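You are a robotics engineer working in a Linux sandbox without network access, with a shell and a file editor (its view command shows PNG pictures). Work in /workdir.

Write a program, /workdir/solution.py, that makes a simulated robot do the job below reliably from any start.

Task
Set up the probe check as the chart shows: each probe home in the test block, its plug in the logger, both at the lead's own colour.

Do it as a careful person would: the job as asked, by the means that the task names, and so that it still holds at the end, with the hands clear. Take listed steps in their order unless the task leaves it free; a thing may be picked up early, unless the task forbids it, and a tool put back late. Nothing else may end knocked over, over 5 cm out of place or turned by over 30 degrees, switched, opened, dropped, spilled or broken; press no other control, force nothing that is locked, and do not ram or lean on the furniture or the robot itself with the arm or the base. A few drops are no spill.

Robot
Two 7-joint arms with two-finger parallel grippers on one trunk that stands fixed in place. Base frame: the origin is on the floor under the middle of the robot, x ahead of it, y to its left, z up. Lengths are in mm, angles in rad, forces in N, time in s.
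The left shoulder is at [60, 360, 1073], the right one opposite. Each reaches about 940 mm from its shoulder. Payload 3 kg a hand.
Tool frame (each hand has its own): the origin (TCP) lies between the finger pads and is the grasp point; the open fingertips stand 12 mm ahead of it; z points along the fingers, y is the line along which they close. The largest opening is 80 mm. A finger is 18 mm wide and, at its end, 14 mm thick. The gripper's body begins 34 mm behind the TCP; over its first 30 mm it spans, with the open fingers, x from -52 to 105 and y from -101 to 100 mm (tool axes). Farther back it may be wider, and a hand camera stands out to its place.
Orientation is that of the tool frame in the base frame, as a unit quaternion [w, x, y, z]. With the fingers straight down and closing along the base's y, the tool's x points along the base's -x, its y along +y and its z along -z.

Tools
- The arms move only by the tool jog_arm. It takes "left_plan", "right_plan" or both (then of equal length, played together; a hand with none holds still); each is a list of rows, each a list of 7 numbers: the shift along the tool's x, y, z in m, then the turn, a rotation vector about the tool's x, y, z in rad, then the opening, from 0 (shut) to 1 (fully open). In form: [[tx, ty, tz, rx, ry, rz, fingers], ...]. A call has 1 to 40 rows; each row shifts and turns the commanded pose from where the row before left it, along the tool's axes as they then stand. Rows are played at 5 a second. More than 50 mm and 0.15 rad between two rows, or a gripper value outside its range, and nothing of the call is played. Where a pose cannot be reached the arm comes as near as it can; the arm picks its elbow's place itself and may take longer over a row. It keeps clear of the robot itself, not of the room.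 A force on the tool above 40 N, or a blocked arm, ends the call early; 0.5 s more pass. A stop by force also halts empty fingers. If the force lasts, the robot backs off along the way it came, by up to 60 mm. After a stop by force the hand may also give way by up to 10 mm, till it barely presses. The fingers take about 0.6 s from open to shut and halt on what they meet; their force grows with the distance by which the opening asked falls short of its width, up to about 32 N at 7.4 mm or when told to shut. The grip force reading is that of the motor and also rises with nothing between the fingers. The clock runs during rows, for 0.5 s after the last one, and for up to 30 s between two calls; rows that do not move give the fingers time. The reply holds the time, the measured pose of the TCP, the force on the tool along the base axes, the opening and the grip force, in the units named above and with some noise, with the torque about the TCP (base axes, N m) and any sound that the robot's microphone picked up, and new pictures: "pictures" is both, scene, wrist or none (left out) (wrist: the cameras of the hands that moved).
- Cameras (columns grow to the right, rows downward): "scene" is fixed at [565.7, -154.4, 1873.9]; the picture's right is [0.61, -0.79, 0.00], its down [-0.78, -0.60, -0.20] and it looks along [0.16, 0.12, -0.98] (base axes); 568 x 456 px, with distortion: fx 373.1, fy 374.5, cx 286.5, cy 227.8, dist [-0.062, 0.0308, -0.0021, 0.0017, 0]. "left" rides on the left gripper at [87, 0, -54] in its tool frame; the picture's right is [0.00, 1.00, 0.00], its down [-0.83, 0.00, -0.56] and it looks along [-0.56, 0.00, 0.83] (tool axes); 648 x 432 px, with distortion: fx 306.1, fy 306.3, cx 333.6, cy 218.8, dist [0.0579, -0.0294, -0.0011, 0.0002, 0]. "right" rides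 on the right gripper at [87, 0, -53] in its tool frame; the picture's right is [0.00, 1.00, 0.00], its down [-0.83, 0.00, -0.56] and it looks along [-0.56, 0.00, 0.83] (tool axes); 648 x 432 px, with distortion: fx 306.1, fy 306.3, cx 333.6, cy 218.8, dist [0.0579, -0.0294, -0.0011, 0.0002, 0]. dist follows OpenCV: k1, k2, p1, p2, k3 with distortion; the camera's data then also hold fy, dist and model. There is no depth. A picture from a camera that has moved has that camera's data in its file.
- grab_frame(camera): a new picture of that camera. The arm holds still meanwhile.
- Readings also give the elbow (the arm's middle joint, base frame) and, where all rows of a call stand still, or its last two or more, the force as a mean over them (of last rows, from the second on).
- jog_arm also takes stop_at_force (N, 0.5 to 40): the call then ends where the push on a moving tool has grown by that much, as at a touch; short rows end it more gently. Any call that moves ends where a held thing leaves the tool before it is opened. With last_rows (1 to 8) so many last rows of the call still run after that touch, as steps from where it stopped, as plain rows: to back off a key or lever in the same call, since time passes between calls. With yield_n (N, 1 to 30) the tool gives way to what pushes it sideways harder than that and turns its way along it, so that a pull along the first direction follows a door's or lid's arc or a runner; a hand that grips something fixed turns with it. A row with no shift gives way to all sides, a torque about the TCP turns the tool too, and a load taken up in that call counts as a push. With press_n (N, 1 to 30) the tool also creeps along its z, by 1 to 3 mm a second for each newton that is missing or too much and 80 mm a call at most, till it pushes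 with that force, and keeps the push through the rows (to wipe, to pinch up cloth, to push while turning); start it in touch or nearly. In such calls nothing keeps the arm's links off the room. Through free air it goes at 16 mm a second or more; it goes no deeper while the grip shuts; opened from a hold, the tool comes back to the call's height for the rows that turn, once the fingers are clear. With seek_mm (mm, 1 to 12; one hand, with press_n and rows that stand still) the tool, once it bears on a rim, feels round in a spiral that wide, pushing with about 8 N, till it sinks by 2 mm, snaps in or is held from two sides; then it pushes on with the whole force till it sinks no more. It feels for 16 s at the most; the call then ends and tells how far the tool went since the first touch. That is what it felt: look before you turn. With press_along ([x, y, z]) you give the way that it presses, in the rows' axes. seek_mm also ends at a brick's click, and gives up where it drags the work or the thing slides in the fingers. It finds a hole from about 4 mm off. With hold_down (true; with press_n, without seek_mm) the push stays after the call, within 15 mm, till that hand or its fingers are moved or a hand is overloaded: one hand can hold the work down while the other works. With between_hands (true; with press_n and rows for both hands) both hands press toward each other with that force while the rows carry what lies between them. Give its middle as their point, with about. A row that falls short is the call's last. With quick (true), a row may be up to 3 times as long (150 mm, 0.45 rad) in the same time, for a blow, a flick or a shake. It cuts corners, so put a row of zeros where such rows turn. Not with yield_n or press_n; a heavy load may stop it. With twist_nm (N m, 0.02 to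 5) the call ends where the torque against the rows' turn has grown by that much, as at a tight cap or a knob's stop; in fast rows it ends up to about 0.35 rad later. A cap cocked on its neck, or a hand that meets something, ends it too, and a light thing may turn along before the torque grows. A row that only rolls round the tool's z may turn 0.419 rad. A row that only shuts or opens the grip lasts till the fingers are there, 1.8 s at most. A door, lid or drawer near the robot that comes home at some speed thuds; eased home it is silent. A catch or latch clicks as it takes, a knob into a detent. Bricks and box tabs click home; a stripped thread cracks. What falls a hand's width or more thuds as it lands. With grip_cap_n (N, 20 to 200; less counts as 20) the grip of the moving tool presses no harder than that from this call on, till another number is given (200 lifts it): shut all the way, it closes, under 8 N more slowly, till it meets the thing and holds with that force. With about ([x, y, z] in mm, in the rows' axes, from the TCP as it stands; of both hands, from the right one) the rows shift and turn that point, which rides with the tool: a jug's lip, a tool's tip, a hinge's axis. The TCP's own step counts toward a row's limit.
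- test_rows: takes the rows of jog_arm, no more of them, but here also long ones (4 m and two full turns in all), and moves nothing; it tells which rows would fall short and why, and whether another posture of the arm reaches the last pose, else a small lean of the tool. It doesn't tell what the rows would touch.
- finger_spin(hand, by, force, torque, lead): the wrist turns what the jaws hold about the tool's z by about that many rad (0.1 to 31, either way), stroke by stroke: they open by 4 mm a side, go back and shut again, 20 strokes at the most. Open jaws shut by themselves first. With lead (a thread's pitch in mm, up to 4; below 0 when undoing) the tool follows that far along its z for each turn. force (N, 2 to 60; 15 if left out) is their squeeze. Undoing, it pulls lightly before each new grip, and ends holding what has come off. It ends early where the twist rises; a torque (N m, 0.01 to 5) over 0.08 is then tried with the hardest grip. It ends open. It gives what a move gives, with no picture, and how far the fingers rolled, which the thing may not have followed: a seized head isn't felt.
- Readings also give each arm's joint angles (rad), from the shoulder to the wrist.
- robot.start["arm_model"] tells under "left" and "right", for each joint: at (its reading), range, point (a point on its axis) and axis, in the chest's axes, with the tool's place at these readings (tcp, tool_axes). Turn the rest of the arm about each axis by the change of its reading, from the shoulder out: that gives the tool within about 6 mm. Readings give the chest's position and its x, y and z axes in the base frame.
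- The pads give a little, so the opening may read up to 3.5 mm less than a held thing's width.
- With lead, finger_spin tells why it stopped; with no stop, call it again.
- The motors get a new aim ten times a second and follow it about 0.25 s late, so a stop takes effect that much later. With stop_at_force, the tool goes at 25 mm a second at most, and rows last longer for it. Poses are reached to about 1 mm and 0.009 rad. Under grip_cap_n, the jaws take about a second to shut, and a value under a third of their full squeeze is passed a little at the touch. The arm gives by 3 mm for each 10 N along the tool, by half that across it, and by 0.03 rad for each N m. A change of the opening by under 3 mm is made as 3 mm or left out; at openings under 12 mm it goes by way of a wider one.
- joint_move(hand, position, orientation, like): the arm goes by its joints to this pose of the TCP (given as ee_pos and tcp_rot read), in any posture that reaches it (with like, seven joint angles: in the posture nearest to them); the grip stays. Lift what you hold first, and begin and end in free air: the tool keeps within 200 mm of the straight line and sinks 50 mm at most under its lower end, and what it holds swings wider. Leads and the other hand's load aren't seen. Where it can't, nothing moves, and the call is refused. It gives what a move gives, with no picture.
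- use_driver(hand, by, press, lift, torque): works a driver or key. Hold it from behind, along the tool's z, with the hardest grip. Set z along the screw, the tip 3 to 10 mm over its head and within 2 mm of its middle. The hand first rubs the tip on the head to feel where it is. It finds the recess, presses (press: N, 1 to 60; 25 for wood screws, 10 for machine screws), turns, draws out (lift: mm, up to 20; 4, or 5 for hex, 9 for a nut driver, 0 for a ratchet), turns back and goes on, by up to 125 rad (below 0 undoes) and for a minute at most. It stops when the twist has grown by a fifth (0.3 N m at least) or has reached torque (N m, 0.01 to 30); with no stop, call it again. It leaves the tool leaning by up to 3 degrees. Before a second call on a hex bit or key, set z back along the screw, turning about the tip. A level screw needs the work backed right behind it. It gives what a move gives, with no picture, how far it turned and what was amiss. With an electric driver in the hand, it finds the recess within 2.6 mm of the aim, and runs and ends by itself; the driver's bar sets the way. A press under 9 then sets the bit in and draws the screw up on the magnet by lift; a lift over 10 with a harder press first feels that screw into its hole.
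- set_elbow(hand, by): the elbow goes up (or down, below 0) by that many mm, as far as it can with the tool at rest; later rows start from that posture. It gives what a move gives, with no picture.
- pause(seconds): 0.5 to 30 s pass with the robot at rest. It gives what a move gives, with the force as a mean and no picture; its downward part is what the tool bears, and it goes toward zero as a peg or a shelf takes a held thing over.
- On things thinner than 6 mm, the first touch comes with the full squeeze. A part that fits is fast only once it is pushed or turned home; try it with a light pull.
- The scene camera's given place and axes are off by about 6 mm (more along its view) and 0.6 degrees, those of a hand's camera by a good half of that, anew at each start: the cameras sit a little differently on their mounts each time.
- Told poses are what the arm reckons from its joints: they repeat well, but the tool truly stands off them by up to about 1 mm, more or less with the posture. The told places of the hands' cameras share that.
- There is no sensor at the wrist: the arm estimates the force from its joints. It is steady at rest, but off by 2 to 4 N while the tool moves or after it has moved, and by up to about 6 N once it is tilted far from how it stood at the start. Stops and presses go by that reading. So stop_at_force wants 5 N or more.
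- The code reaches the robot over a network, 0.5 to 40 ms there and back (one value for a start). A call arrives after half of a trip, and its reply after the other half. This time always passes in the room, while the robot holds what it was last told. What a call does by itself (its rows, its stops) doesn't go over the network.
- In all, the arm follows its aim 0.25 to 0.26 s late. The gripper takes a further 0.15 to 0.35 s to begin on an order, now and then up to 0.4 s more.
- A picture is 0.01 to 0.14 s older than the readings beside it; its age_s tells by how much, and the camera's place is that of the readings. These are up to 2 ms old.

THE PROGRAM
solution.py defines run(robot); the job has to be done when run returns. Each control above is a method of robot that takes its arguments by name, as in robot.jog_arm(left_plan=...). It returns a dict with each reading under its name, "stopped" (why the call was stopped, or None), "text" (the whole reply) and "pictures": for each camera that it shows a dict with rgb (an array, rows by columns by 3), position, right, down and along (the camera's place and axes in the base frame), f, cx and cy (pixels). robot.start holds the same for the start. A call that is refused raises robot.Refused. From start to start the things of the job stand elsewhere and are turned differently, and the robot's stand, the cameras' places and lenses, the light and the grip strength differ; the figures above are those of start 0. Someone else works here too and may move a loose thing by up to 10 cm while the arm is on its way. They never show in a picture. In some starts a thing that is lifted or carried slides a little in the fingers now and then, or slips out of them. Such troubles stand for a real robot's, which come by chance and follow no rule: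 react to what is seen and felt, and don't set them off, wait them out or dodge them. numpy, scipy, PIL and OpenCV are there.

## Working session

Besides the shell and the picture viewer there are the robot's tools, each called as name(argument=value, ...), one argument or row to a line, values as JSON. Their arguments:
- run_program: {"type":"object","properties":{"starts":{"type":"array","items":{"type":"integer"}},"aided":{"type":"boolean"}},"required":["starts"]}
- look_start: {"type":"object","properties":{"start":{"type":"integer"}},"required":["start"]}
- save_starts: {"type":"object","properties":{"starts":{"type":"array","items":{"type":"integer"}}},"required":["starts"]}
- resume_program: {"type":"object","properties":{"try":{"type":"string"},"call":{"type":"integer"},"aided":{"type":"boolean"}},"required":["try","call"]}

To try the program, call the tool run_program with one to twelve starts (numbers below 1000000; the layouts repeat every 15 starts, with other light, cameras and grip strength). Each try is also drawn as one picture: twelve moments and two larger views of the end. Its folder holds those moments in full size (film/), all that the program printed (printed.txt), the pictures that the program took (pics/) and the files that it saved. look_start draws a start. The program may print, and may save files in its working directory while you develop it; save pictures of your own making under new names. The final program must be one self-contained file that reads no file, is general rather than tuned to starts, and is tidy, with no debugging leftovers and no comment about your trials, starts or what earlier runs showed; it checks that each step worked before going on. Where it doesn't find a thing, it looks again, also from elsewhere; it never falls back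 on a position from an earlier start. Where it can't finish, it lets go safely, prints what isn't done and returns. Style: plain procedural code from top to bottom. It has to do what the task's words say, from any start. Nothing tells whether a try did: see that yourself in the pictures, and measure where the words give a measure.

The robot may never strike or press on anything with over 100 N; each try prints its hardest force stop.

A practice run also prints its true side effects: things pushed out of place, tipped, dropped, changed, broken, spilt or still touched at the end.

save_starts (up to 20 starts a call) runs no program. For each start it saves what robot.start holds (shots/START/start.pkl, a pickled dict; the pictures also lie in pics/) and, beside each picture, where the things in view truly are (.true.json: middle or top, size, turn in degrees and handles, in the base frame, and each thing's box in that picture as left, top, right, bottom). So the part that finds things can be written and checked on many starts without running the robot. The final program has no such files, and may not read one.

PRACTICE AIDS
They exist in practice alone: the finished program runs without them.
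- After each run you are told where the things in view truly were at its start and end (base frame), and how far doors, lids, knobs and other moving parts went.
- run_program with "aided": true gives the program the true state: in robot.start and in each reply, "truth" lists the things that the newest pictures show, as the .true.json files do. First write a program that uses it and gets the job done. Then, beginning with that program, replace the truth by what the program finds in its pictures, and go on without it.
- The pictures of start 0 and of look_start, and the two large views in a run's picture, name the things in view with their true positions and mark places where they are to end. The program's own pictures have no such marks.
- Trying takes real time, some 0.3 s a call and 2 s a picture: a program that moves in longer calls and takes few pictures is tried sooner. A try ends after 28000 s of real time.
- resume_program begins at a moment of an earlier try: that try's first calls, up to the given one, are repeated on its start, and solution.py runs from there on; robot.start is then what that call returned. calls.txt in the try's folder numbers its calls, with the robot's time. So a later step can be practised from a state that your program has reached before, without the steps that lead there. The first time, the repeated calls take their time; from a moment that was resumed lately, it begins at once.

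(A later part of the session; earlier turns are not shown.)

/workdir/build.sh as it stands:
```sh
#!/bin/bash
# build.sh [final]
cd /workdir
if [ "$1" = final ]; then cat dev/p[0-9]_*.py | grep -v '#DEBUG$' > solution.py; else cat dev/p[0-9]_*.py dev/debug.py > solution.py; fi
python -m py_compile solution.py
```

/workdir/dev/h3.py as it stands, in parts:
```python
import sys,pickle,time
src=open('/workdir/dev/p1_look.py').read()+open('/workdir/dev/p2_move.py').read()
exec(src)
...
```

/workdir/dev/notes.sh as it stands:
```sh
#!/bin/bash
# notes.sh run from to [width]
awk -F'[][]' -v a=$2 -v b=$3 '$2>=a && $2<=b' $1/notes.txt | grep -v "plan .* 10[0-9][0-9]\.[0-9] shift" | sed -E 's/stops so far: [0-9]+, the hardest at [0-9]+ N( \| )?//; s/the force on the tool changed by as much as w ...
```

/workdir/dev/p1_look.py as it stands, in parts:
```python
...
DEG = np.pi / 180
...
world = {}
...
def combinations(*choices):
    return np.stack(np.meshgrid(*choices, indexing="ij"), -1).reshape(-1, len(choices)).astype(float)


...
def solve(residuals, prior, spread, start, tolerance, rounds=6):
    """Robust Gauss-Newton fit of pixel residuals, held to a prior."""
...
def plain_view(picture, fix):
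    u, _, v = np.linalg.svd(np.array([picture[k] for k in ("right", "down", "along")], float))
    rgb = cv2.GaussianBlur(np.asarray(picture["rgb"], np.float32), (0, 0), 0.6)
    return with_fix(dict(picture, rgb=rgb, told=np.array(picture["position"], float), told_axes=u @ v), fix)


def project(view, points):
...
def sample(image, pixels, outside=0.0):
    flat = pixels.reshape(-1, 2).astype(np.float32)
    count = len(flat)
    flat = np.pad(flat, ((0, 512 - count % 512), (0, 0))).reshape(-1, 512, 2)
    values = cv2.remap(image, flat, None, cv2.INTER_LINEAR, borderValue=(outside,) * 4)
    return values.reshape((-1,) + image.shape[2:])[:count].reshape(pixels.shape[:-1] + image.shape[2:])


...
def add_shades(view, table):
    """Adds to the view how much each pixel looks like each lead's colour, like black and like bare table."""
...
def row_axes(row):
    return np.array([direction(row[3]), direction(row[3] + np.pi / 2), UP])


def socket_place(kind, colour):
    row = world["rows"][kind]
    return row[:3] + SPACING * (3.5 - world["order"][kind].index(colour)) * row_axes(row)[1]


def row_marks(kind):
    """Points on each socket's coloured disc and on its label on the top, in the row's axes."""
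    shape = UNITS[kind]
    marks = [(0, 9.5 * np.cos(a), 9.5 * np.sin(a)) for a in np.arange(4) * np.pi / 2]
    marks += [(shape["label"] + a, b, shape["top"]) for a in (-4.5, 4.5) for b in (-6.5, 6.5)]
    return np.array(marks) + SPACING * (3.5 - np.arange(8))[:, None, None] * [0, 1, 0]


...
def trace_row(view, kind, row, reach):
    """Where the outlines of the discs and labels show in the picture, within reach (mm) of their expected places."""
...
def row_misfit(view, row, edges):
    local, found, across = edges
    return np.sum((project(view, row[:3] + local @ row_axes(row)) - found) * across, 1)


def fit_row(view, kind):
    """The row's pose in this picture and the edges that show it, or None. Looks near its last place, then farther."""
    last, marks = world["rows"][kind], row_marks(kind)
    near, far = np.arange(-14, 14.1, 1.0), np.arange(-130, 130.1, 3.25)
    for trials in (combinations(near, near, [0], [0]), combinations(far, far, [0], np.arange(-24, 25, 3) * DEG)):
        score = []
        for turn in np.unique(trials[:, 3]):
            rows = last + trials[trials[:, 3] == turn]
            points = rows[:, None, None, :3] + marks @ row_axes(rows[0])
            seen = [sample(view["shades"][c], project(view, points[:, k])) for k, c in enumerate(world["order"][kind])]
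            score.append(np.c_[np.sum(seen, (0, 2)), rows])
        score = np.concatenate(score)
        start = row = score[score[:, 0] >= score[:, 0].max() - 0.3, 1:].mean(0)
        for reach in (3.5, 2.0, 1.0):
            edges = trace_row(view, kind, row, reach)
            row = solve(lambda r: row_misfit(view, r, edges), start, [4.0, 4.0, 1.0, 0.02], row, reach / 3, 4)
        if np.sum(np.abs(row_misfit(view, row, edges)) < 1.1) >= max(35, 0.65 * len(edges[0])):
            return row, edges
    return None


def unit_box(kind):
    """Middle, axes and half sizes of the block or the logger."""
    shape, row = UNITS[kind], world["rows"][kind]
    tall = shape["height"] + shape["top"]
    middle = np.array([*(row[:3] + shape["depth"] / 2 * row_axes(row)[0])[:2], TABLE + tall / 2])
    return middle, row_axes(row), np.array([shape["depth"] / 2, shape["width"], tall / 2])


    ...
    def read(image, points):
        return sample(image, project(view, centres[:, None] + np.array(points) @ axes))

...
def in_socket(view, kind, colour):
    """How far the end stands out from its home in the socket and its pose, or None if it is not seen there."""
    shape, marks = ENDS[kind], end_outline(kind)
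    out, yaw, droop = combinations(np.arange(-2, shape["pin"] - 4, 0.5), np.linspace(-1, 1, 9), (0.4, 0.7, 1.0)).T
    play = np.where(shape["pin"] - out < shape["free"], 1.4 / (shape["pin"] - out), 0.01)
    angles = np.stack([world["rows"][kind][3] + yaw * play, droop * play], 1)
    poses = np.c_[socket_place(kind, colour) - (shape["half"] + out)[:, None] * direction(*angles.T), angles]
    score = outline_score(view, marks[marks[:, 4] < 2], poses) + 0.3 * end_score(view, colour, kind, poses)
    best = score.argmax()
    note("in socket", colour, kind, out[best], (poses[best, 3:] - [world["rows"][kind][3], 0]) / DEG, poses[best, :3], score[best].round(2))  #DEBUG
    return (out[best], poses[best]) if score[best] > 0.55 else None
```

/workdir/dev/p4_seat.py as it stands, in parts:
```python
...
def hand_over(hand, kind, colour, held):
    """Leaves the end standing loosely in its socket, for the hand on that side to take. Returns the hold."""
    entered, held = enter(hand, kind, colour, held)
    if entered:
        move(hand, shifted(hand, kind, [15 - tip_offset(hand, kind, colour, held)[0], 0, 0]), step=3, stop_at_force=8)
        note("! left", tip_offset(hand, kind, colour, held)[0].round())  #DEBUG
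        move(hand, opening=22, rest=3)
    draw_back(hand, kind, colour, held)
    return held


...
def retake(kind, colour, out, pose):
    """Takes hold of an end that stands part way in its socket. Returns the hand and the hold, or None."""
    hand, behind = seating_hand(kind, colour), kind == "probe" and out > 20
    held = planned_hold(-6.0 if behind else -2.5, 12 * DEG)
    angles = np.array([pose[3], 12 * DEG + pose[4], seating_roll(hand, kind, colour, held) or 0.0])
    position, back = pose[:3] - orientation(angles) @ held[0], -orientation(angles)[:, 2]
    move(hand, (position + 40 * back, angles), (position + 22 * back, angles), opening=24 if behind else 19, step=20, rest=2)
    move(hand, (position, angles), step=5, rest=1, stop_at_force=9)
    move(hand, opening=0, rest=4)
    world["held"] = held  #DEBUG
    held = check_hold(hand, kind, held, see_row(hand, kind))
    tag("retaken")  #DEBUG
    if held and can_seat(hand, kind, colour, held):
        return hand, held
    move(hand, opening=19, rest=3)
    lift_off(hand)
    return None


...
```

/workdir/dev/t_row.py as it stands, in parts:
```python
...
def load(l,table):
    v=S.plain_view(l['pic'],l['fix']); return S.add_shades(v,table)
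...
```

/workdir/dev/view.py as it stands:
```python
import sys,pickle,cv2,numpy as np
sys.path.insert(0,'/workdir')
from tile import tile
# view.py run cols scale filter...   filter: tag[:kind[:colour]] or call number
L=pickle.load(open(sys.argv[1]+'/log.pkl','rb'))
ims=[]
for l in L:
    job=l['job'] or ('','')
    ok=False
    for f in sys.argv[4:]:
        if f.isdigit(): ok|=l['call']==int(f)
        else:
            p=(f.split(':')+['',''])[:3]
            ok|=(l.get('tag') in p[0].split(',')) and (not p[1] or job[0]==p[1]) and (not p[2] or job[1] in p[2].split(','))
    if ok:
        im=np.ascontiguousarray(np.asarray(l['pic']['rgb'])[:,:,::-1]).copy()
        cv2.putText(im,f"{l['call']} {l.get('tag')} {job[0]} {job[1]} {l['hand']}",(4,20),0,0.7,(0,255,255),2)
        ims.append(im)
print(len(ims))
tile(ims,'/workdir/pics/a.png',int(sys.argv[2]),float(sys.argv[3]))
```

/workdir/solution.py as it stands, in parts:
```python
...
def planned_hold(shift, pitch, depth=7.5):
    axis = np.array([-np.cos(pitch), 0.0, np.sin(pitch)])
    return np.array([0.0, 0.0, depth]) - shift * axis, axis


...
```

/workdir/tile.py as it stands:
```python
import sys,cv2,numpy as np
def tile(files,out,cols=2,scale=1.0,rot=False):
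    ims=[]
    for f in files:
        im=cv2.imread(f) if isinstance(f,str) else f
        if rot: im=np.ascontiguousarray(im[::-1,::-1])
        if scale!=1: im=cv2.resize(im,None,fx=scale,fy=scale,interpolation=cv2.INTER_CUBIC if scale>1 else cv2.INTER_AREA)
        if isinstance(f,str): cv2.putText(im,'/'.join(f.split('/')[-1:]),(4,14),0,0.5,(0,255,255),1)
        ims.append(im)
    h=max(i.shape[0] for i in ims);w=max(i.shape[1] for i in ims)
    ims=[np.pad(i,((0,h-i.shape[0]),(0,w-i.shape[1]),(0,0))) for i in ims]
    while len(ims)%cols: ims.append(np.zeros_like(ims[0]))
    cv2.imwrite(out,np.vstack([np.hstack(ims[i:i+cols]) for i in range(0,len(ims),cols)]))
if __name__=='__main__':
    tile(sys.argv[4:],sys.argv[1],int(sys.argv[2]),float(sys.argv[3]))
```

View /workdir/pics/a.png

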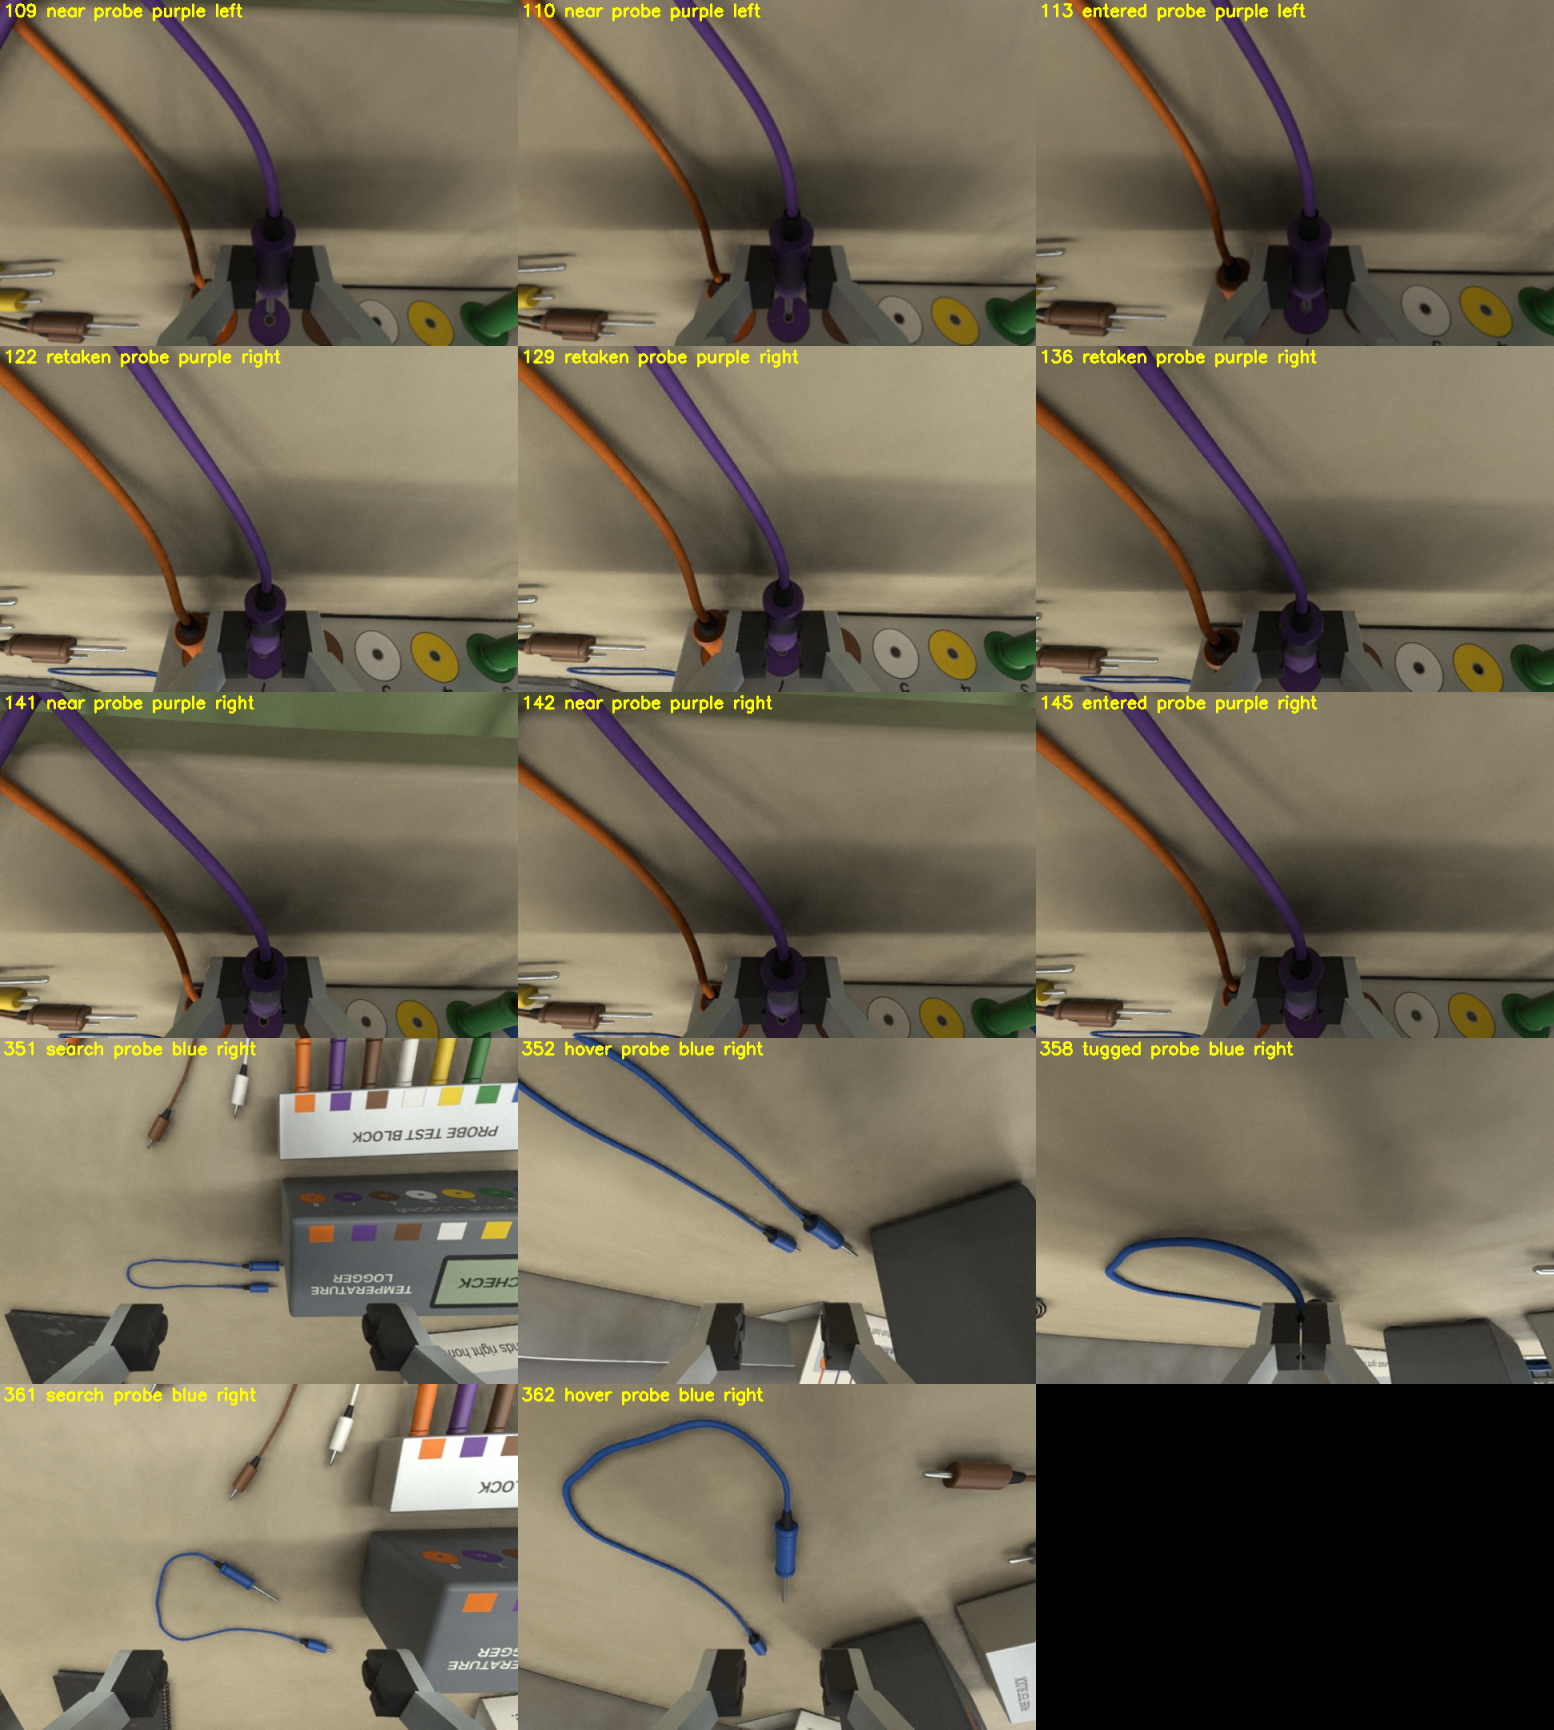

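```bash
cd /workdir && dev/notes.sh runs/017_start45 118 129 200 | grep -v "plan"; grep -h "TOUCH\|changed by as much" runs/017*/notes.txt | sed -E 's/ +/ /g' | grep -v " o 0.0" | cut -c1-130; grep -h "\] row ((" runs/01[67]*/notes.txt | python -c "
import sys,re,numpy as np
R=[]
for l in sys.stdin:
    m=re.search(r'\[\s*([-\d. ,e]+)\]\), (\d+)',l.split('row')[1]); R.append([*map(float,m[1].replace(',',' ').split()),int(m[2])])
R=np.array(R)
for a,b in((35,55),(55,80),(80,120),(120,200),(200,400)):
    s=R[(R[:,4]>=a)&(R[:,4]<b)]; print(a,b,len(s),np.percentile(np.abs(s[:,:3]),[50,90,98],axis=0).round(1).T.tolist())
"
```

```text
[118] r 298.7 [629.2 -97.1 822.6] [2.2 11.6 -0.2] err [-0. -1.6 -2.9] F [0.7, 0.2, -1.4] o 50.0 
[118] row (([-1.13, 1.74, -0.37, -0.01]), 262)
[118] in socket purple probe 24.0 [1.33 5.31] [620.09 -94.75 758.14] 1.06
[119] r 300.5 [605.3 -95.7 785.7] [3.4 17.4 -0.1] err [-0.1 -0.1 -0.] F [0.6, 0.9, -2.0] o 23.9 
[120] r 302.2 [609.6 -94.9 771.9] [3.3 17.4 -0.2] err [-2.3 0.3 7.2] F [0.1, 0.3, 0.5] o 23.9 stopped in row 6 (right hand): TOUCH
[121] r 303.9 [609.7 -95. 772.1] [3.3 17.4 -0.] err F [0.4, 0.1, 0.8] o 12.0 
[122] r 305.0 [609.7 -95. 772.1] [3.2 17.4 -0.1] err F [0.4, 0.0, 0.9] o 12.0 
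[122] row (([0.96, 0.47, 0.06, 0.]), 111)
[122] hold [-5.65 0.41 14.08] yaw -0.7 pitch 14.59 share 0.78
[123] r 307.1 [609.7 -95. 772.1] [3.2 17.4 -0.1] err F [0.3, 0.5, 0.4] o 19.0 
[124] r 308.4 [594.8 -95.4 819.4] [3.2 17.5 -0.1] err [0. 0.3 -0.4] F [0.0, -1.1, -1.4] o 19.0 
[125] r 309.7 [628.7 -92.7 825.8] [2.2 11.9 0.] err [0.1 0.4 0.6] F [0.5, 0.1, -0.2] o 50.1 
[125] row (([-0.73, -0.43, 0.29, -0.01]), 278)
[125] in socket purple probe 24.0 [1.33 5.31] [620.21 -94.65 758.5] 1.1
[126] r 311.6 [604.8 -96.4 785.9] [3.2 17.3 -0.1] err [-0.7 -1. -0.2] F [1.2, 0.5, -1.6] o 24.1 
[127] r 313.1 [609.8 -95.2 773.2] [3.2 17.3 -0.1] err [-2.2 -0.1 8.1] F [-1.6, -0.4, -0.4] o 24.1 stopped in row 5 (right hand): TOUCH
[128] r 314.6 [609.8 -95.2 773.1] [3.2 17.3 -0.1] err F [-0.7, -0.2, -0.5] o 11.9 
[129] r 315.7 [609.8 -95.2 773.1] [3.2 17.3 -0.1] err F [-0.6, -0.3, -0.5] o 11.9 
[129] row (([0.86, 0.54, -0.38, 0.01]), 114)
[129] hold [-4.89 0.46 15.01] yaw -0.74 pitch 14.54 share 0.85
[120] r 302.2 [609.6 -94.9 771.9] [ 3.3 17.4 -0.2] err [-2.3 0.3 7.2] F [0.1, 0.3, 0.5] o 23.9 stopped in row 6 (right hand): the 
[127] r 313.1 [609.8 -95.2 773.2] [ 3.2 17.3 -0.1] err [-2.2 -0.1 8.1] F [-1.6, -0.4, -0.4] o 24.1 stopped in row 5 (right hand): Traceback (most recent call last):
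  File "<string>", line 8, in <module>
    s=R[(R[:,4]>=a)&(R[:,4]<b)]; print(a,b,len(s),np.percentile(np.abs(s[:,:3]),[50,90,98],axis=0).round(1).T.tolist())
         ~^^^^^
IndexError: too many indices for array: array is 1-dimensional, but 2 were indexed
```

```bash
cd /workdir && python - <<'E'
p=open('dev/p1_look.py').read()
a=p.index('def fit_row'); b=p.index('def unit_box')
p=p[:a]+'''def refine_row(view, kind, start, spread):
    """The row's pose near a first guess, the edges that show it, and how many of them fit (0 if too few do)."""
    row = start
    for reach in (3.5, 2.0, 1.0):
        edges = trace_row(view, kind, row, reach)
        row = solve(lambda r: row_misfit(view, r, edges), start, spread, row, reach / 3, 4)
    fitting = np.sum(np.abs(row_misfit(view, row, edges)) < 1.1)
    return row, edges, fitting * (fitting >= max(35, 0.65 * len(edges[0])))


def fit_row(view, kind):
    """The row's pose in this picture and the edges that show it, or None. It counts as moved only if that fits clearly better."""
    last, marks = world["rows"][kind], row_marks(kind)
    near, far = np.arange(-14, 14.1, 1.0), np.arange(-130, 130.1, 3.25)
    best = refine_row(view, kind, last, [0.8, 0.8, 0.4, 0.005])
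    for trials in (combinations(near, near, [0], [0]), combinations(far, far, [0], np.arange(-24, 25, 3) * DEG)):
        score = []
        for turn in np.unique(trials[:, 3]):
            rows = last + trials[trials[:, 3] == turn]
            points = rows[:, None, None, :3] + marks @ row_axes(rows[0])
            seen = [sample(view["shades"][c], project(view, points[:, k])) for k, c in enumerate(world["order"][kind])]
            score.append(np.c_[np.sum(seen, (0, 2)), rows])
        score = np.concatenate(score)
        moved = refine_row(view, kind, score[score[:, 0] >= score[:, 0].max() - 0.3, 1:].mean(0), [4.0, 4.0, 1.0, 0.02])
        best = moved if moved[2] > max(best[2] + 15, 50) else best
        if best[2]:
            return best[:2]
    return None


'''+p[b:]
p=p.replace('''np.linspace(-1, 1, 9), (0.4, 0.7, 1.0)).T''','''np.linspace(-1, 1, 7), (0.7, 1.0)).T''').replace('1.4 / (shape["pin"] - out), 0.01)','0.75 / (shape["pin"] - out), 0.0)')
open('dev/p1_look.py','w').write(p)
p=open('dev/p4_seat.py').read()
p=p.replace('planned_hold(-6.0 if behind else -2.5','planned_hold(-6.5 if behind else -2.5').replace('opening=24 if behind else 19','opening=21 if behind else 18.5').replace('[15 - tip_offset','[13.5 - tip_offset')
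open('dev/p4_seat.py','w').write(p)
E
./build.sh; cat > dev/t_row2.py <<'E'
import sys,pickle,numpy as np,re
sys.path.insert(0,'/workdir')
import solution as S
np.set_printoptions(precision=1,suppress=True)
D=[]
for run in sys.argv[1:]:
    L=pickle.load(open(run+'/log.pkl','rb'))
    job=None
    for i,l in enumerate(L):
        if l.get('tag') not in ('high','near','entered','socket','retaken','seated'): job=None; continue
        kind,c=l['job']
        if job!=l['job']: mine=dict(l['rows']); job=l['job']
        S.world.update(rows=dict(mine),order=l['order'])
        v=S.add_shades(S.plain_view(l['pic'],l['fix']),l['table'])
        before=S.socket_place(kind,c)
        f=S.fit_row(v,kind)
        if f: mine[kind]=S.world['rows'][kind]=f[0]
        new=S.socket_place(kind,c)
        if i+1<len(L):
            S.world['rows']=L[i+1]['rows']; old=S.socket_place(kind,c)
            D.append([*(new-before),*(new-old),len(f[1][0]) if f else 0, l['tag'] in('near','entered','retaken')])
            if np.abs(new-old).max()>1.5 or not f: print(run[-2:],l['call'],l['tag'],job,'step',new-before,'vs old',new-old,f and len(f[1][0]))
D=np.array(D); s=D[D[:,7]>0]
print(np.percentile(np.abs(s[:,:6]),[50,90,98],axis=0).round(2))
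E
python dev/t_row2.py runs/017* runs/016_start{33,44}
```

```text
34 113 entered ('probe', 'purple') step [ 0.1  0.  -0. ] vs old [-1.7 -0.5  0.3] 98
34 127 near ('probe', 'purple') step [0.1 0.  0. ] vs old [-1.6 -0.3  0.2] 123
34 355 retaken ('probe', 'blue') step [ 0.  -0.2  0.4] vs old [ 2.6 -0.4 -0.3] 58
45 75 near ('probe', 'orange') step [ 0.3 -0.1  0.1] vs old [-1.6 -0.8  0.3] 62
45 129 retaken ('probe', 'purple') step [-0.1 -0.2 -0.1] vs old [-1.5 -0.7  0.3] 118
45 142 near ('probe', 'purple') step [-0.1  0.   0. ] vs old [ 4.2  2.3 -0.7] 54
45 145 entered ('probe', 'purple') step [-0.  -0.1 -0. ] vs old [ 5.7  2.9 -0.9] 60
45 277 entered ('probe', 'brown') step [0. 0. 0.] vs old [-0.6 -0.3  0.3] None
45 373 near ('probe', 'blue') step [0. 0. 0.] vs old [-0.1  0.   0.1] None
45 374 near ('probe', 'blue') step [0. 0. 0.] vs old [-0.1  0.   0.1] None
45 377 entered ('probe', 'blue') step [0. 0. 0.] vs old [-0.1  0.   0.1] None
33 535 near ('plug', 'red') step [-0.1 -0.1  0. ] vs old [-2.   1.8  0.6] 70
33 539 entered ('plug', 'red') step [-0.2  0.1 -0.1] vs old [-2.1  0.9  0.5] 69
44 117 near ('probe', 'purple') step [ 0.  -0.3 -0.1] vs old [-1.6 -0.3  0.2] 74
44 118 near ('probe', 'purple') step [0.1 0.2 0.1] vs old [-2.  -0.4  0.1] 72
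44 121 entered ('probe', 'purple') step [0.1 0.  0. ] vs old [-2.5 -0.4  0.4] 78
44 540 entered ('plug', 'red') step [-0.1  0.  -0.1] vs old [-2.1  0.9  0.6] 75
44 560 near ('plug', 'orange') step [0. 0. 0.] vs old [ 0.   0.1 -0. ] None
44 561 near ('plug', 'orange') step [0. 0. 0.] vs old [ 0.   0.1 -0. ] None
44 564 entered ('plug', 'orange') step [0. 0. 0.] vs old [ 0.   0.1 -0. ] None
[[0.1 0.1 0.1 0.2 0.1 0.1]
 [0.2 0.2 0.2 1.3 0.4 0.3]
 [0.3 0.3 0.3 2.2 0.9 0.6]]
```

```bash
cd /workdir && sed -i 's/^PROBES_ONLY = .*/PROBES_ONLY = False/' dev/debug.py && ./build.sh
```

```text
(no output)
```

run_program(
  starts=[49,35,37,39,40,41,43,60],
  aided=true,
)

```text
start 49: the program ran to its end; ended at 1488 s after 614 calls; force stops 0; side effects: none; picture: runs/018_start49/film.png
truly, at the start (base frame, mm): red lead middle [746.0, 356.0, 743.0]; red probe middle [722.0, 224.0, 747.0], turned -2.0 degrees; red plug middle [762.0, 244.0, 746.0], turned -2.0 degrees; blue lead middle [895.0, -389.0, 743.0]; blue probe middle [869.0, -258.0, 747.0], turned -177.0 degrees; blue plug middle [908.0, -276.0, 746.0], turned 3.0 degrees; green lead middle [592.0, 322.0, 743.0]; green probe middle [567.0, 191.0, 747.0], turned 179.0 degrees; green plug middle [610.0, 210.0, 746.0], turned -1.0 degrees; yellow lead middle [631.0, -406.0, 743.0]; yellow probe middle [664.0, -277.0, 747.0], turned 157.0 degrees; yellow plug middle [692.0, -310.0, 746.0], turned -23.0 degrees; white lead middle [846.0, 361.0, 743.0]; white probe middle [852.0, 227.0, 747.0], turned -168.0 degrees; white plug middle [889.0, 256.0, 746.0], turned 12.0 degrees; brown lead middle [816.0, -320.0, 743.0]
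truly, at the end (base frame, mm): red lead middle [601.0, 143.0, 762.0]; red probe middle [653.0, 95.0, 762.0], turned 94.0 degrees; red plug middle [736.0, 124.0, 820.0], turned -118.0 degrees; blue lead middle [613.0, 125.0, 766.0]; blue probe middle [655.0, 63.0, 762.0], turned 93.0 degrees; blue plug middle [738.0, 92.0, 820.0], turned -105.0 degrees; green lead middle [603.0, 82.0, 770.0]; green probe middle [657.0, 31.0, 762.0], turned -87.0 degrees; green plug middle [739.0, 60.0, 820.0], turned 90.0 degrees; yellow lead middle [652.0, 24.0, 784.0]; yellow probe middle [659.0, -1.0, 762.0], turned 93.0 degrees; yellow plug middle [741.0, 28.0, 820.0], turned 93.0 degrees; white lead middle [631.0, -78.0, 776.0]; white probe middle [661.0, -33.0, 762.0], turned 93.0 degrees; white plug middle [743.0, -4.0, 820.0], turned -77.0 degrees; brown lead middle [622.0, -99.0, 772.0]
All probes and plugs are home.

start 35: the program ran to its end; ended at 1463 s after 601 calls; force stops 0; side effects: none; picture: runs/018_start35/film.png
truly, at the start (base frame, mm): red lead middle [742.0, 376.0, 743.0]; red probe middle [723.0, 244.0, 747.0], turned 0.0 degrees; red plug middle [762.0, 264.0, 746.0], turned 0.0 degrees; blue lead middle [890.0, -357.0, 743.0]; blue probe middle [890.0, -223.0, 747.0], turned 172.0 degrees; blue plug middle [925.0, -249.0, 746.0], turned -8.0 degrees; green lead middle [558.0, 340.0, 743.0]; green probe middle [547.0, 206.0, 747.0], turned -176.0 degrees; green plug middle [587.0, 230.0, 746.0], turned 4.0 degrees; yellow lead middle [669.0, -358.0, 743.0]; yellow probe middle [650.0, -226.0, 747.0], turned -180.0 degrees; yellow plug middle [688.0, -246.0, 746.0], turned 0.0 degrees; white lead middle [827.0, 351.0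, 743.0]; white probe middle [819.0, 218.0, 747.0], turned -174.0 degrees; white plug middle [859.0, 242.0, 746.0], turned 6.0 degrees; brown lead middle [730.0, -377.0, 743.0]
truly, at the end (base frame, mm): red lead middle [612.0, 154.0, 768.0]; red probe middle [657.0, 105.0, 762.0], turned 92.0 degrees; red plug middle [751.0, 122.0, 820.0], turned -98.0 degrees; blue lead middle [620.0, 132.0, 769.0]; blue probe middle [658.0, 73.0, 762.0], turned 92.0 degrees; blue plug middle [749.0, 90.0, 820.0], turned 88.0 degrees; green lead middle [610.0, 92.0, 771.0]; green probe middle [659.0, 41.0, 762.0], turned -89.0 degrees; green plug middle [746.0, 58.0, 820.0], turned -93.0 degrees; yellow lead middle [611.0, 66.0, 773.0]; yellow probe middle [659.0, 9.0, 762.0], turned 92.0 degrees; yellow plug middle [744.0, 26.0, 820.0], turned 87.0 degrees; white lead middle [622.0, -67.0, 776.0]; white probe middle [659.0, -23.0, 762.0], turned 92.0 degrees; white plug middle [742.0, -6.0, 820.0], turned 78.0 degrees; brown lead middle [618.0, -92.0, 770.0]
All probes and plugs are home.

start 37: the program ran to its end; ended at 1457 s after 600 calls; force stops 1, the hardest at 40 N; side effects: none; picture: runs/018_start37/film.png
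truly, at the start (base frame, mm): red lead middle [731.0, 441.0, 743.0]; red probe middle [726.0, 307.0, 747.0], turned 6.0 degrees; red plug middle [762.0, 332.0, 746.0], turned 6.0 degrees; blue lead middle [818.0, -259.0, 743.0]; blue probe middle [865.0, -134.0, 747.0], turned 151.0 degrees; blue plug middle [888.0, -170.0, 746.0], turned -29.0 degrees; green lead middle [594.0, 431.0, 743.0]; green probe middle [563.0, 301.0, 747.0], turned 176.0 degrees; green plug middle [607.0, 318.0, 746.0], turned -4.0 degrees; yellow lead middle [627.0, -115.0, 743.0]; yellow probe middle [565.0, 3.0, 747.0], turned -166.0 degrees; yellow plug middle [606.0, -7.0, 746.0], turned 14.0 degrees; white lead middle [874.0, 488.0, 743.0]; white probe middle [839.0, 359.0, 747.0], turned 174.0 degrees; white plug middle [883.0, 374.0, 746.0], turned -6.0 degrees; brown lead middle [706.0, -248.0, 744.0]
truly, at the end (base frame, mm): red lead middle [607.0, 236.0, 767.0]; red probe middle [661.0, 198.0, 762.0], turned 93.0 degrees; red plug middle [743.0, 211.0, 820.0], turned 97.0 degrees; blue lead middle [636.0, 216.0, 771.0]; blue probe middle [662.0, 166.0, 762.0], turned 92.0 degrees; blue plug middle [745.0, 179.0, 820.0], turned -83.0 degrees; green lead middle [613.0, 177.0, 771.0]; green probe middle [663.0, 134.0, 762.0], turned -88.0 degrees; green plug middle [748.0, 147.0, 820.0], turned 92.0 degrees; yellow lead middle [614.0, 151.0, 776.0]; yellow probe middle [665.0, 102.0, 762.0], turned 92.0 degrees; yellow plug middle [750.0, 115.0, 820.0], turned 95.0 degrees; white lead middle [628.0, 20.0, 780.0]; white probe middle [666.0, 70.0, 762.0], turned 92.0 degrees; white plug middle [753.0, 83.0, 820.0], turned -84.0 degrees; brown lead middle [630.0, -1.0, 769.0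]
All probes and plugs are home.

start 39: the program ran to its end; ended at 1456 s after 605 calls; force stops 1, the hardest at 40 N; side effects: none; picture: runs/018_start39/film.png
truly, at the start (base frame, mm): red lead middle [753.0, 358.0, 743.0]; red probe middle [726.0, 228.0, 747.0], turned -2.0 degrees; red plug middle [765.0, 246.0, 746.0], turned -178.0 degrees; blue lead middle [901.0, -374.0, 743.0]; blue probe middle [859.0, -248.0, 747.0], turned -170.0 degrees; blue plug middle [900.0, -261.0, 746.0], turned 10.0 degrees; green lead middle [571.0, 303.0, 743.0]; green probe middle [553.0, 171.0, 747.0], turned -179.0 degrees; green plug middle [595.0, 193.0, 746.0], turned 1.0 degrees; yellow lead middle [673.0, -354.0, 743.0]; yellow probe middle [650.0, -223.0, 747.0], turned -178.0 degrees; yellow plug middle [689.0, -242.0, 746.0], turned 2.0 degrees; white lead middle [780.0, 360.0, 745.0]; white probe middle [837.0, 229.0, 747.0], turned 27.0 degrees; white plug middle [847.0, 285.0, 746.0], turned 21.0 degrees; brown lead middle [746.0, -367.0, 743.0]
truly, at the end (base frame, mm): red lead middle [619.0, 179.0, 769.0]; red probe middle [651.0, 129.0, 762.0], turned 90.0 degrees; red plug middle [748.0, 125.0, 820.0], turned -99.0 degrees; blue lead middle [684.0, 52.0, 810.0]; blue probe middle [649.0, 97.0, 762.0], turned 89.0 degrees; blue plug middle [746.0, 92.0, 820.0], turned 90.0 degrees; green lead middle [612.0, 113.0, 778.0]; green probe middle [650.0, 65.0, 762.0], turned -92.0 degrees; green plug middle [746.0, 61.0, 820.0], turned 85.0 degrees; yellow lead middle [610.0, 82.0, 773.0]; yellow probe middle [649.0, 33.0, 762.0], turned 89.0 degrees; yellow plug middle [744.0, 29.0, 820.0], turned 88.0 degrees; white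 lead middle [607.0, -44.0, 776.0]; white probe middle [648.0, 1.0, 762.0], turned -90.0 degrees; white plug middle [744.0, -3.0, 820.0], turned 86.0 degrees; brown lead middle [605.0, -77.0, 772.0]
All probes and plugs are home.

start 40: the program ran to its end; ended at 1493 s after 613 calls; force stops 0; side effects: none; picture: runs/018_start40/film.png
truly, at the start (base frame, mm): red lead middle [755.0, 314.0, 744.0]; red probe middle [719.0, 185.0, 747.0], turned 170.0 degrees; red plug middle [759.0, 202.0, 746.0], turned 179.0 degrees; blue lead middle [887.0, -389.0, 743.0]; blue probe middle [883.0, -256.0, 747.0], turned 174.0 degrees; blue plug middle [919.0, -281.0, 746.0], turned -6.0 degrees; green lead middle [571.0, 260.0, 743.0]; green probe middle [542.0, 129.0, 747.0], turned 176.0 degrees; green plug middle [585.0, 147.0, 746.0], turned -4.0 degrees; yellow lead middle [651.0, -363.0, 743.0]; yellow probe middle [637.0, -230.0, 747.0], turned 178.0 degrees; yellow plug middle [674.0, -252.0, 746.0], turned -2.0 degrees; white lead middle [794.0, 298.0, 743.0]; white probe middle [819.0, 164.0, 747.0], turned -160.0 degrees; white plug middle [850.0, 202.0, 746.0], turned 14.0 degrees; brown lead middle [771.0, -441.0, 743.0]
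truly, at the end (base frame, mm): red lead middle [615.0, 107.0, 769.0]; red probe middle [665.0, 61.0, 762.0], turned -90.0 degrees; red plug middle [747.0, 66.0, 820.0], turned -98.0 degrees; blue lead middle [629.0, 87.0, 766.0]; blue probe middle [666.0, 29.0, 762.0], turned 91.0 degrees; blue plug middle [745.0, 34.0, 820.0], turned 91.0 degrees; green lead middle [613.0, 42.0, 769.0]; green probe middle [666.0, -3.0, 762.0], turned -91.0 degrees; green plug middle [744.0, 2.0, 820.0], turned 82.0 degrees; yellow lead middle [617.0, 19.0, 772.0]; yellow probe middle [666.0, -35.0, 762.0], turned 91.0 degrees; yellow plug middle [742.0, -30.0, 820.0], turned 88.0 degrees; white lead middle [621.0, -116.0, 773.0]; white probe middle [667.0, -67.0, 762.0], turned 91.0 degrees; white plug middle [740.0, -62.0, 820.0], turned 85.0 degrees; brown lead middle [616.0, -139.0, 768.0]
All probes and plugs are home.

start 41: the program crashed; ended at 2301 s after 1181 calls; force stops 4, the hardest at 40 N; side effects: pc block tipped; pc block was pushed out of place; pc purple probe is still touched; pc green lead is still touched; picture: runs/018_start41/film.png
truly, at the start (base frame, mm): red lead middle [746.0, 342.0, 743.0]; red probe middle [722.0, 211.0, 747.0], turned -2.0 degrees; red plug middle [761.0, 230.0, 746.0], turned -3.0 degrees; blue lead middle [837.0, -395.0, 743.0]; blue probe middle [813.0, -264.0, 747.0], turned -177.0 degrees; blue plug middle [852.0, -283.0, 746.0], turned 3.0 degrees; green lead middle [590.0, 240.0, 743.0]; green probe middle [568.0, 109.0, 747.0], turned 177.0 degrees; green plug middle [612.0, 127.0, 746.0], turned -3.0 degrees; yellow lead middle [612.0, -243.0, 743.0]; yellow probe middle [606.0, -108.0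, 747.0], turned 162.0 degrees; yellow plug middle [636.0, -140.0, 746.0], turned -18.0 degrees; white lead middle [821.0, 379.0, 743.0]; white probe middle [796.0, 248.0, 747.0], turned 178.0 degrees; white plug middle [839.0, 267.0, 746.0], turned -2.0 degrees; brown lead middle [756.0, -369.0, 743.0]
truly, at the end (base frame, mm): red lead middle [746.0, 342.0, 743.0]; red probe middle [722.0, 211.0, 747.0], turned -2.0 degrees; red plug middle [761.0, 230.0, 746.0], turned -3.0 degrees; blue lead middle [837.0, -395.0, 743.0]; blue probe middle [813.0, -264.0, 747.0], turned -177.0 degrees; blue plug middle [852.0, -283.0, 746.0], turned 3.0 degrees; green lead middle [696.0, 40.0, 779.0]; green probe middle [754.0, -9.0, 806.0], turned -28.0 degrees; green plug middle [613.0, 156.0, 747.0], turned -160.0 degrees; yellow lead middle [509.0, 128.0, 740.0]; yellow probe middle [607.0, 8.0, 747.0], turned 92.0 degrees; white lead middle [821.0, 379.0, 743.0]; white probe middle [796.0, 248.0, 747.0], turned 178.0 degrees; white plug middle [839.0, 267.0, 746.0], turned -2.0 degrees; brown lead middle [756.0, -369.0, 743.0]; brown probe middle [724.0, -239.0, 747.0], turned -174.0 degrees
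cap

start 43: the program ran to its end; ended at 1533 s after 628 calls; force stops 0; side effects: none; picture: runs/018_start43/film.png
truly, at the start (base frame, mm): red lead middle [765.0, 269.0, 743.0]; red probe middle [727.0, 142.0, 747.0], turned -9.0 degrees; red plug middle [768.0, 156.0, 746.0], turned -9.0 degrees; blue lead middle [832.0, -492.0, 743.0]; blue probe middle [821.0, -360.0, 747.0], turned 177.0 degrees; blue plug middle [858.0, -382.0, 746.0], turned -3.0 degrees; green lead middle [573.0, 137.0, 743.0]; green probe middle [572.0, 3.0, 747.0], turned -171.0 degrees; green plug middle [610.0, 30.0, 746.0], turned 9.0 degrees; yellow lead middle [643.0, -507.0, 743.0]; yellow probe middle [645.0, -373.0, 747.0], turned 171.0 degrees; yellow plug middle [679.0, -400.0, 746.0], turned -9.0 degrees; white lead middle [840.0, 290.0, 743.0]; white probe middle [813.0, 160.0, 747.0], turned 177.0 degrees; white plug middle [856.0, 178.0, 746.0], turned -3.0 degrees; brown lead middle [721.0, -462.0, 743.0]
truly, at the end (base frame, mm): red lead middle [618.0, 46.0, 765.0]; red probe middle [656.0, 3.0, 762.0], turned 88.0 degrees; red plug middle [754.0, 4.0, 820.0], turned 91.0 degrees; blue lead middle [624.0, 26.0, 772.0]; blue probe middle [654.0, -29.0, 762.0], turned 87.0 degrees; blue plug middle [752.0, -28.0, 820.0], turned -95.0 degrees; green lead middle [615.0, -14.0, 770.0]; green probe middle [653.0, -61.0, 762.0], turned -94.0 degrees; green plug middle [750.0, -60.0, 820.0], turned 87.0 degrees; yellow lead middle [613.0, -42.0, 774.0]; yellow probe middle [651.0, -93.0, 762.0], turned 87.0 degrees; yellow plug middle [749.0, -92.0, 820.0], turned 88.0 degrees; white lead middle [611.0, -167.0, 782.0]; white probe middle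 [650.0, -125.0, 762.0], turned -91.0 degrees; white plug middle [747.0, -124.0, 820.0], turned 85.0 degrees; brown lead middle [619.0, -203.0, 771.0]
All probes and plugs are home.

start 60: the program ran to its end; ended at 1509 s after 621 calls; force stops 0; side effects: none; picture: runs/018_start60/film.png
truly, at the start (base frame, mm): red lead middle [753.0, 319.0, 743.0]; red probe middle [718.0, 191.0, 747.0], turned -7.0 degrees; red plug middle [759.0, 206.0, 746.0], turned -7.0 degrees; blue lead middle [903.0, -279.0, 743.0]; blue probe middle [884.0, -147.0, 747.0], turned -180.0 degrees; blue plug middle [922.0, -167.0, 746.0], turned 0.0 degrees; green lead middle [545.0, 278.0, 743.0]; green probe middle [570.0, 146.0, 747.0], turned -160.0 degrees; green plug middle [603.0, 180.0, 746.0], turned 20.0 degrees; yellow lead middle [681.0, -386.0, 743.0]; yellow probe middle [644.0, -258.0, 747.0], turned -170.0 degrees; yellow plug middle [685.0, -273.0, 746.0], turned -176.0 degrees; white lead middle [848.0, 341.0, 743.0]; white probe middle [881.0, 211.0, 747.0], turned -157.0 degrees; white plug middle [911.0, 247.0, 746.0], turned 23.0 degrees; brown lead middle [738.0, -379.0, 743.0]
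truly, at the end (base frame, mm): red lead middle [599.0, 134.0, 769.0]; red probe middle [654.0, 98.0, 762.0], turned 92.0 degrees; red plug middle [737.0, 106.0, 820.0], turned -91.0 degrees; blue lead middle [605.0, 104.0, 770.0]; blue probe middle [655.0, 66.0, 762.0], turned 92.0 degrees; blue plug middle [738.0, 74.0, 820.0], turned -89.0 degrees; green lead middle [599.0, 73.0, 774.0]; green probe middle [655.0, 34.0, 762.0], turned -89.0 degrees; green plug middle [739.0, 42.0, 820.0], turned -83.0 degrees; yellow lead middle [608.0, 52.0, 778.0]; yellow probe middle [656.0, 2.0, 762.0], turned 92.0 degrees; yellow plug middle [741.0, 10.0, 820.0], turned 93.0 degrees; white lead middle [623.0, -83.0, 774.0]; white probe middle [658.0, -30.0, 762.0], turned 92.0 degrees; white plug middle [742.0, -22.0, 820.0], turned -85.0 degrees; brown lead middle [621.0, -109.0, 770.0]
All probes and plugs are home.
```

```bash
cd /workdir && python dev/sum.py runs/018* | grep -Ev "^[0-9]+@[0-9]+ (probe [a-z]+: h spot\S+( R\?)*( e[4-7] ! left 1[2-4].0 o2[4-7].[05]( R\?)*)? st( R\?)* e[4-7] SNAP(39|4[0-2]) o-?[01].[05]|plug [a-z]+: h st( R\?)* e[4-7] SNAP1[3-6] o-?[01].[05]|survey :)$" | cut -c1-700
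```

```text
## runs/018_start35
594@1442 check : o-0.5 o-1.0 o-1.0 o-1.0 o-0.5 o-1.0 o-1.0 o-1.0 o0.0 o-1.0 o-1.5 o-1.0 o-0.5 o0.0 o-0.5 o-1.0
## runs/018_start37
110@283 probe orange: h spot[596,-284],0.2 st F40125 e5 SNAP41 o-1.0
539@1300 plug yellow: h h H? st e5 SNAP15 o-0.5
593@1435 check : o-1.0 o-1.0 o-1.0 o-1.0 o-0.5 o-0.5 o-0.5 o-0.5 o-1.0 o-1.0 o-0.5 o-1.0 o-1.0 o0.0 o0.0 o-1.0
## runs/018_start39
276@662 probe white: h h spot[622,-174],4.3 e6 ! left 13.0 o27.5 st e5 SNAP42 o-1.0
416@1002 plug white: h F40421 st e5 SNAP15 o-0.5
599@1436 check : o-1.0 o0.0 o-1.0 o-1.5 o-0.5 o0.0 o-1.0 o-1.0 o-1.0 o-0.5 o-1.0 o-1.5 o-0.5 o0.5 o-1.0 o-1.0
## runs/018_start40
56@154 probe orange: h spot[580,-420],1.6 st e6 SNAP44 o-2.0
416@1010 plug white: h spot[624,-316],2.8 h st e6 SNAP14 o0.0
580@1406 plug green: h h st e5 SNAP15 o-0.5
607@1474 check : o-0.5 o-1.0 o-1.0 o-0.5 o-0.5 o-1.0 o-1.0 o-1.0 o-1.5 o-1.0 o-1.0 o-0.5 o0.5 o0.0 o-0.5 o-0.5
## runs/018_start41
92@234 probe yellow: h spot[570,268],4.2 THUD100 h R? st R? st R? R? R? R? e4 no48 R? ! deep 45.0 R? R? R? e6 no48 R? ! deep 47.0 R? R? R? R? e6 no48 R? ! deep 48.0 h R? st R? st R? R? R? e6 no48 R? ! deep 47.0 R? R? R? e6 no48 R? ! deep 47.0 R? R? R? R? e6 no48 R? ! deep 48.0 h R? st R? st R? R? R? e5 no47 R? ! deep 47.0 R? R? R? e6 no47 R? ! deep 47.0 R? R? R? e6 no48 R? ! deep 48.0 h R? st R? st F40390 R? R? R? e6 no48 R? ! deep 48.0 R? R? R? e6 no48 R? ! deep 47.0 R? R? R? e6 no47 R? ! deep 47.0 h R? st F40473 R? st F40478 R? R? R? e6 no47 R? ! deep 46.0 R? R? R? e6 no47 R? ! deep 47.0 R? R? R? e6 no47 R? ! deep 47.0 h R? st R? st R? R? R? e6 no48 R? ! deep 47.0 R? R? R? e7 no47 R? ! dee
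893@1735 probe purple: h spot[632,-244],2.7 R? R? h R? st R? st R? R? R? e6 no48 R? ! deep 47.0 R? R? R? e6 no47 R? ! deep 47.0 R? R? R? e6 no48 R? ! deep 48.0 h R? st R? st F401012 R? R? R? e6 no48 R? ! deep 48.0 R? R? R? e5 no47 R? ! deep 47.0 R? R? R? e5 no48 R? ! deep 48.0 h R? st R? st R? R? R? e6 no48 R? ! deep 47.0 R? R? R? e7 no48 R? ! deep 48.0 R? R? R? e6 no48 R? ! deep 47.0 h R? st R? st R?
## runs/018_start43
330@781 probe blue: h spot[700,172],0.6 e5 ! left 13.0 o28.0 st e6 SNAP40 o-1.0
415@998 plug white: h spot[616,-362],3.0 h st e4 SNAP14 o0.0
582@1404 plug orange: h spot[666,-448],0.4 h st e5 SNAP15 o-0.5
620@1505 check : o-0.5 o-1.0 o-1.0 o-1.0 o-0.5 o0.0 o0.0 o-1.0 o-1.5 o-0.5 o-0.5 o-2.0 o-0.5 o0.0 o0.5 o-0.5
## runs/018_start49
490@1182 plug yellow: h spot[596,198],4.4 h st e5 SNAP15 o-0.5
606@1461 check : o-0.5 o-1.0 o-1.0 o-1.0 o0.0 o-0.5 o-0.5 o-0.5 o-1.5 o-0.5 o-1.5 o-1.0 o-1.0 o0.0 o-1.0 o-1.0
## runs/018_start60
234@564 probe brown: h spot[684,-284],0.7 st e8 SNAP42 o-0.5
325@776 probe blue: h spot[826,-390],1.9 h spot[564,304],5.1 e5 ! left 14.0 o25.0 st e5 SNAP42 o-1.0
396@975 plug blue: h spot[714,268],0.7 h st e6 SNAP16 o-0.5
614@1489 check : o-2.0 o-1.0 o-1.0 o-1.0 o-0.5 o-1.0 o-1.0 o-1.0 o-1.0 o-0.5 o-1.0 o0.0 o-0.5 o-0.5 o-1.0 o-1.0
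```

```bash
cd /workdir && dev/notes.sh runs/018_start41 92 106 220; python dev/view.py runs/018_start41 3 0.8 14 15 18 19 $(seq 92 108)
```

```text
[92] l 234.1 [629. 40.2 825.9] [0.5 11.9 -0.] err [-0.2 -0.2 0.4] F [-1.0, 0.0, -0.2] o 49.5 
[92] row (([0.61, 0.01, -0.16, -0.]), 346)
[92] in socket green probe -1.0 [0. 0.] [647.35 40.61 762.48] 1.01
[92] ===== probe yellow 234.1
[93] l 237.1 [640.1 233.2 970.] [-0.2 -11.7 -0.4] err [0.1 0.4 0.] F [0.2, -1.4, -0.6] o 79.6 
[93] plan left 4.7 shift -7.0 slant -30 [41. 12. 0.] open 37 depth 7.5 room 11 spare 73 True
[93] plan right 5.6 shift -7.0 slant 0 [71. 12. 0.] open 25 depth 7.5 room 3 spare 231 True
[94] l 245.2 [584.9 -140.8 836.1] [41.4 11.9 0.2] err [-0.2 0. -1.7] F [-0.6, -0.4, -0.9] o 37.4 
[94] hover [601.2 -121.16 747.3 1.28 0.]
[94] plan left 8.4 shift -7.0 slant -15 [58. 12. 0.] open 25 depth 7.5 room 4 spare 37 True
[94] plan right 9.5 shift -7.0 slant -15 [58. 12. 0.] open 25 depth 7.5 room 4 spare 237 True
[95] l 248.5 [591.8 -140. 812.9] [58.2 12.2 0.3] err [-0. -0.2 -0.4] F [-0.6, -1.2, -1.5] o 25.4 
[96] l 249.8 [596.3 -132.5 776.6] [58.2 12.1 -0.3] err [0.3 0.6 0.5] F [0.5, 0.6, -0.9] o 25.4 
[97] l 251.5 [598.9 -129.4 756.4] [58.2 12.1 0.2] err [0.5 -0.2 1.8] F [0.4, -1.9, 2.6] o 25.0 
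[98] l 257.6 [598.6 -129.6 756.5] [58.2 12.1 0.1] err F [-0.2, -1.0, 2.3] o 13.5 
[99] l 259.8 [598.2 -129.9 810.2] [58.2 12. 0.4] err [1.8 3.3 -5.9] F [3.6, 2.6, -7.5] o 13.7 
[99] hold [-7.73 -0.29 12.61] yaw -0.51 pitch 17.82 share 0.86
[99] spot [570. 268. 743.] 4.2
[100] l 267.0 [663.8 -170.9 1244.1] [-40.8 47.5 0.1] err [-3.6 -1.3 4.1] F [0.5, -0.2, 1.9] o 14.0 heard: thud
[101] l 272.7 [649.5 274.4 1241.] [-8.4 19.6 -0.1] err [1.6 0.5 1.] F [-0.1, 0.0, -1.7] o 14.0 
[102] l 276.4 [573.1 215.5 1068.9] [-15.7 20.1 0.3] err [0.5 0.6 -1.1] F [0.9, 0.6, 0.5] o 14.0 
[103] l 279.7 [565. 7.6 891.1] [0. 12.1 -0.2] err [-1.6 -1. 1.1] F [1.7, 0.8, -0.2] o 13.9 
[104] l 281.6 [581.6 8.5 786.3] [0.2 12. -0.1] err [0.2 0.2 0.8] F [0.3, 1.7, -0.4] o 14.0 
[105] l 283.8 [581.7 9.2 755.2] [0.3 11.6 0.3] err [0.3 0.9 -0.3] F [0.2, 0.1, 0.0] o 14.0 
[106] l 285.3 [581.7 9.2 755.3] [0.3 11.6 0.3] err F [0.4, 0.5, -0.6] o 23.0 
9
```

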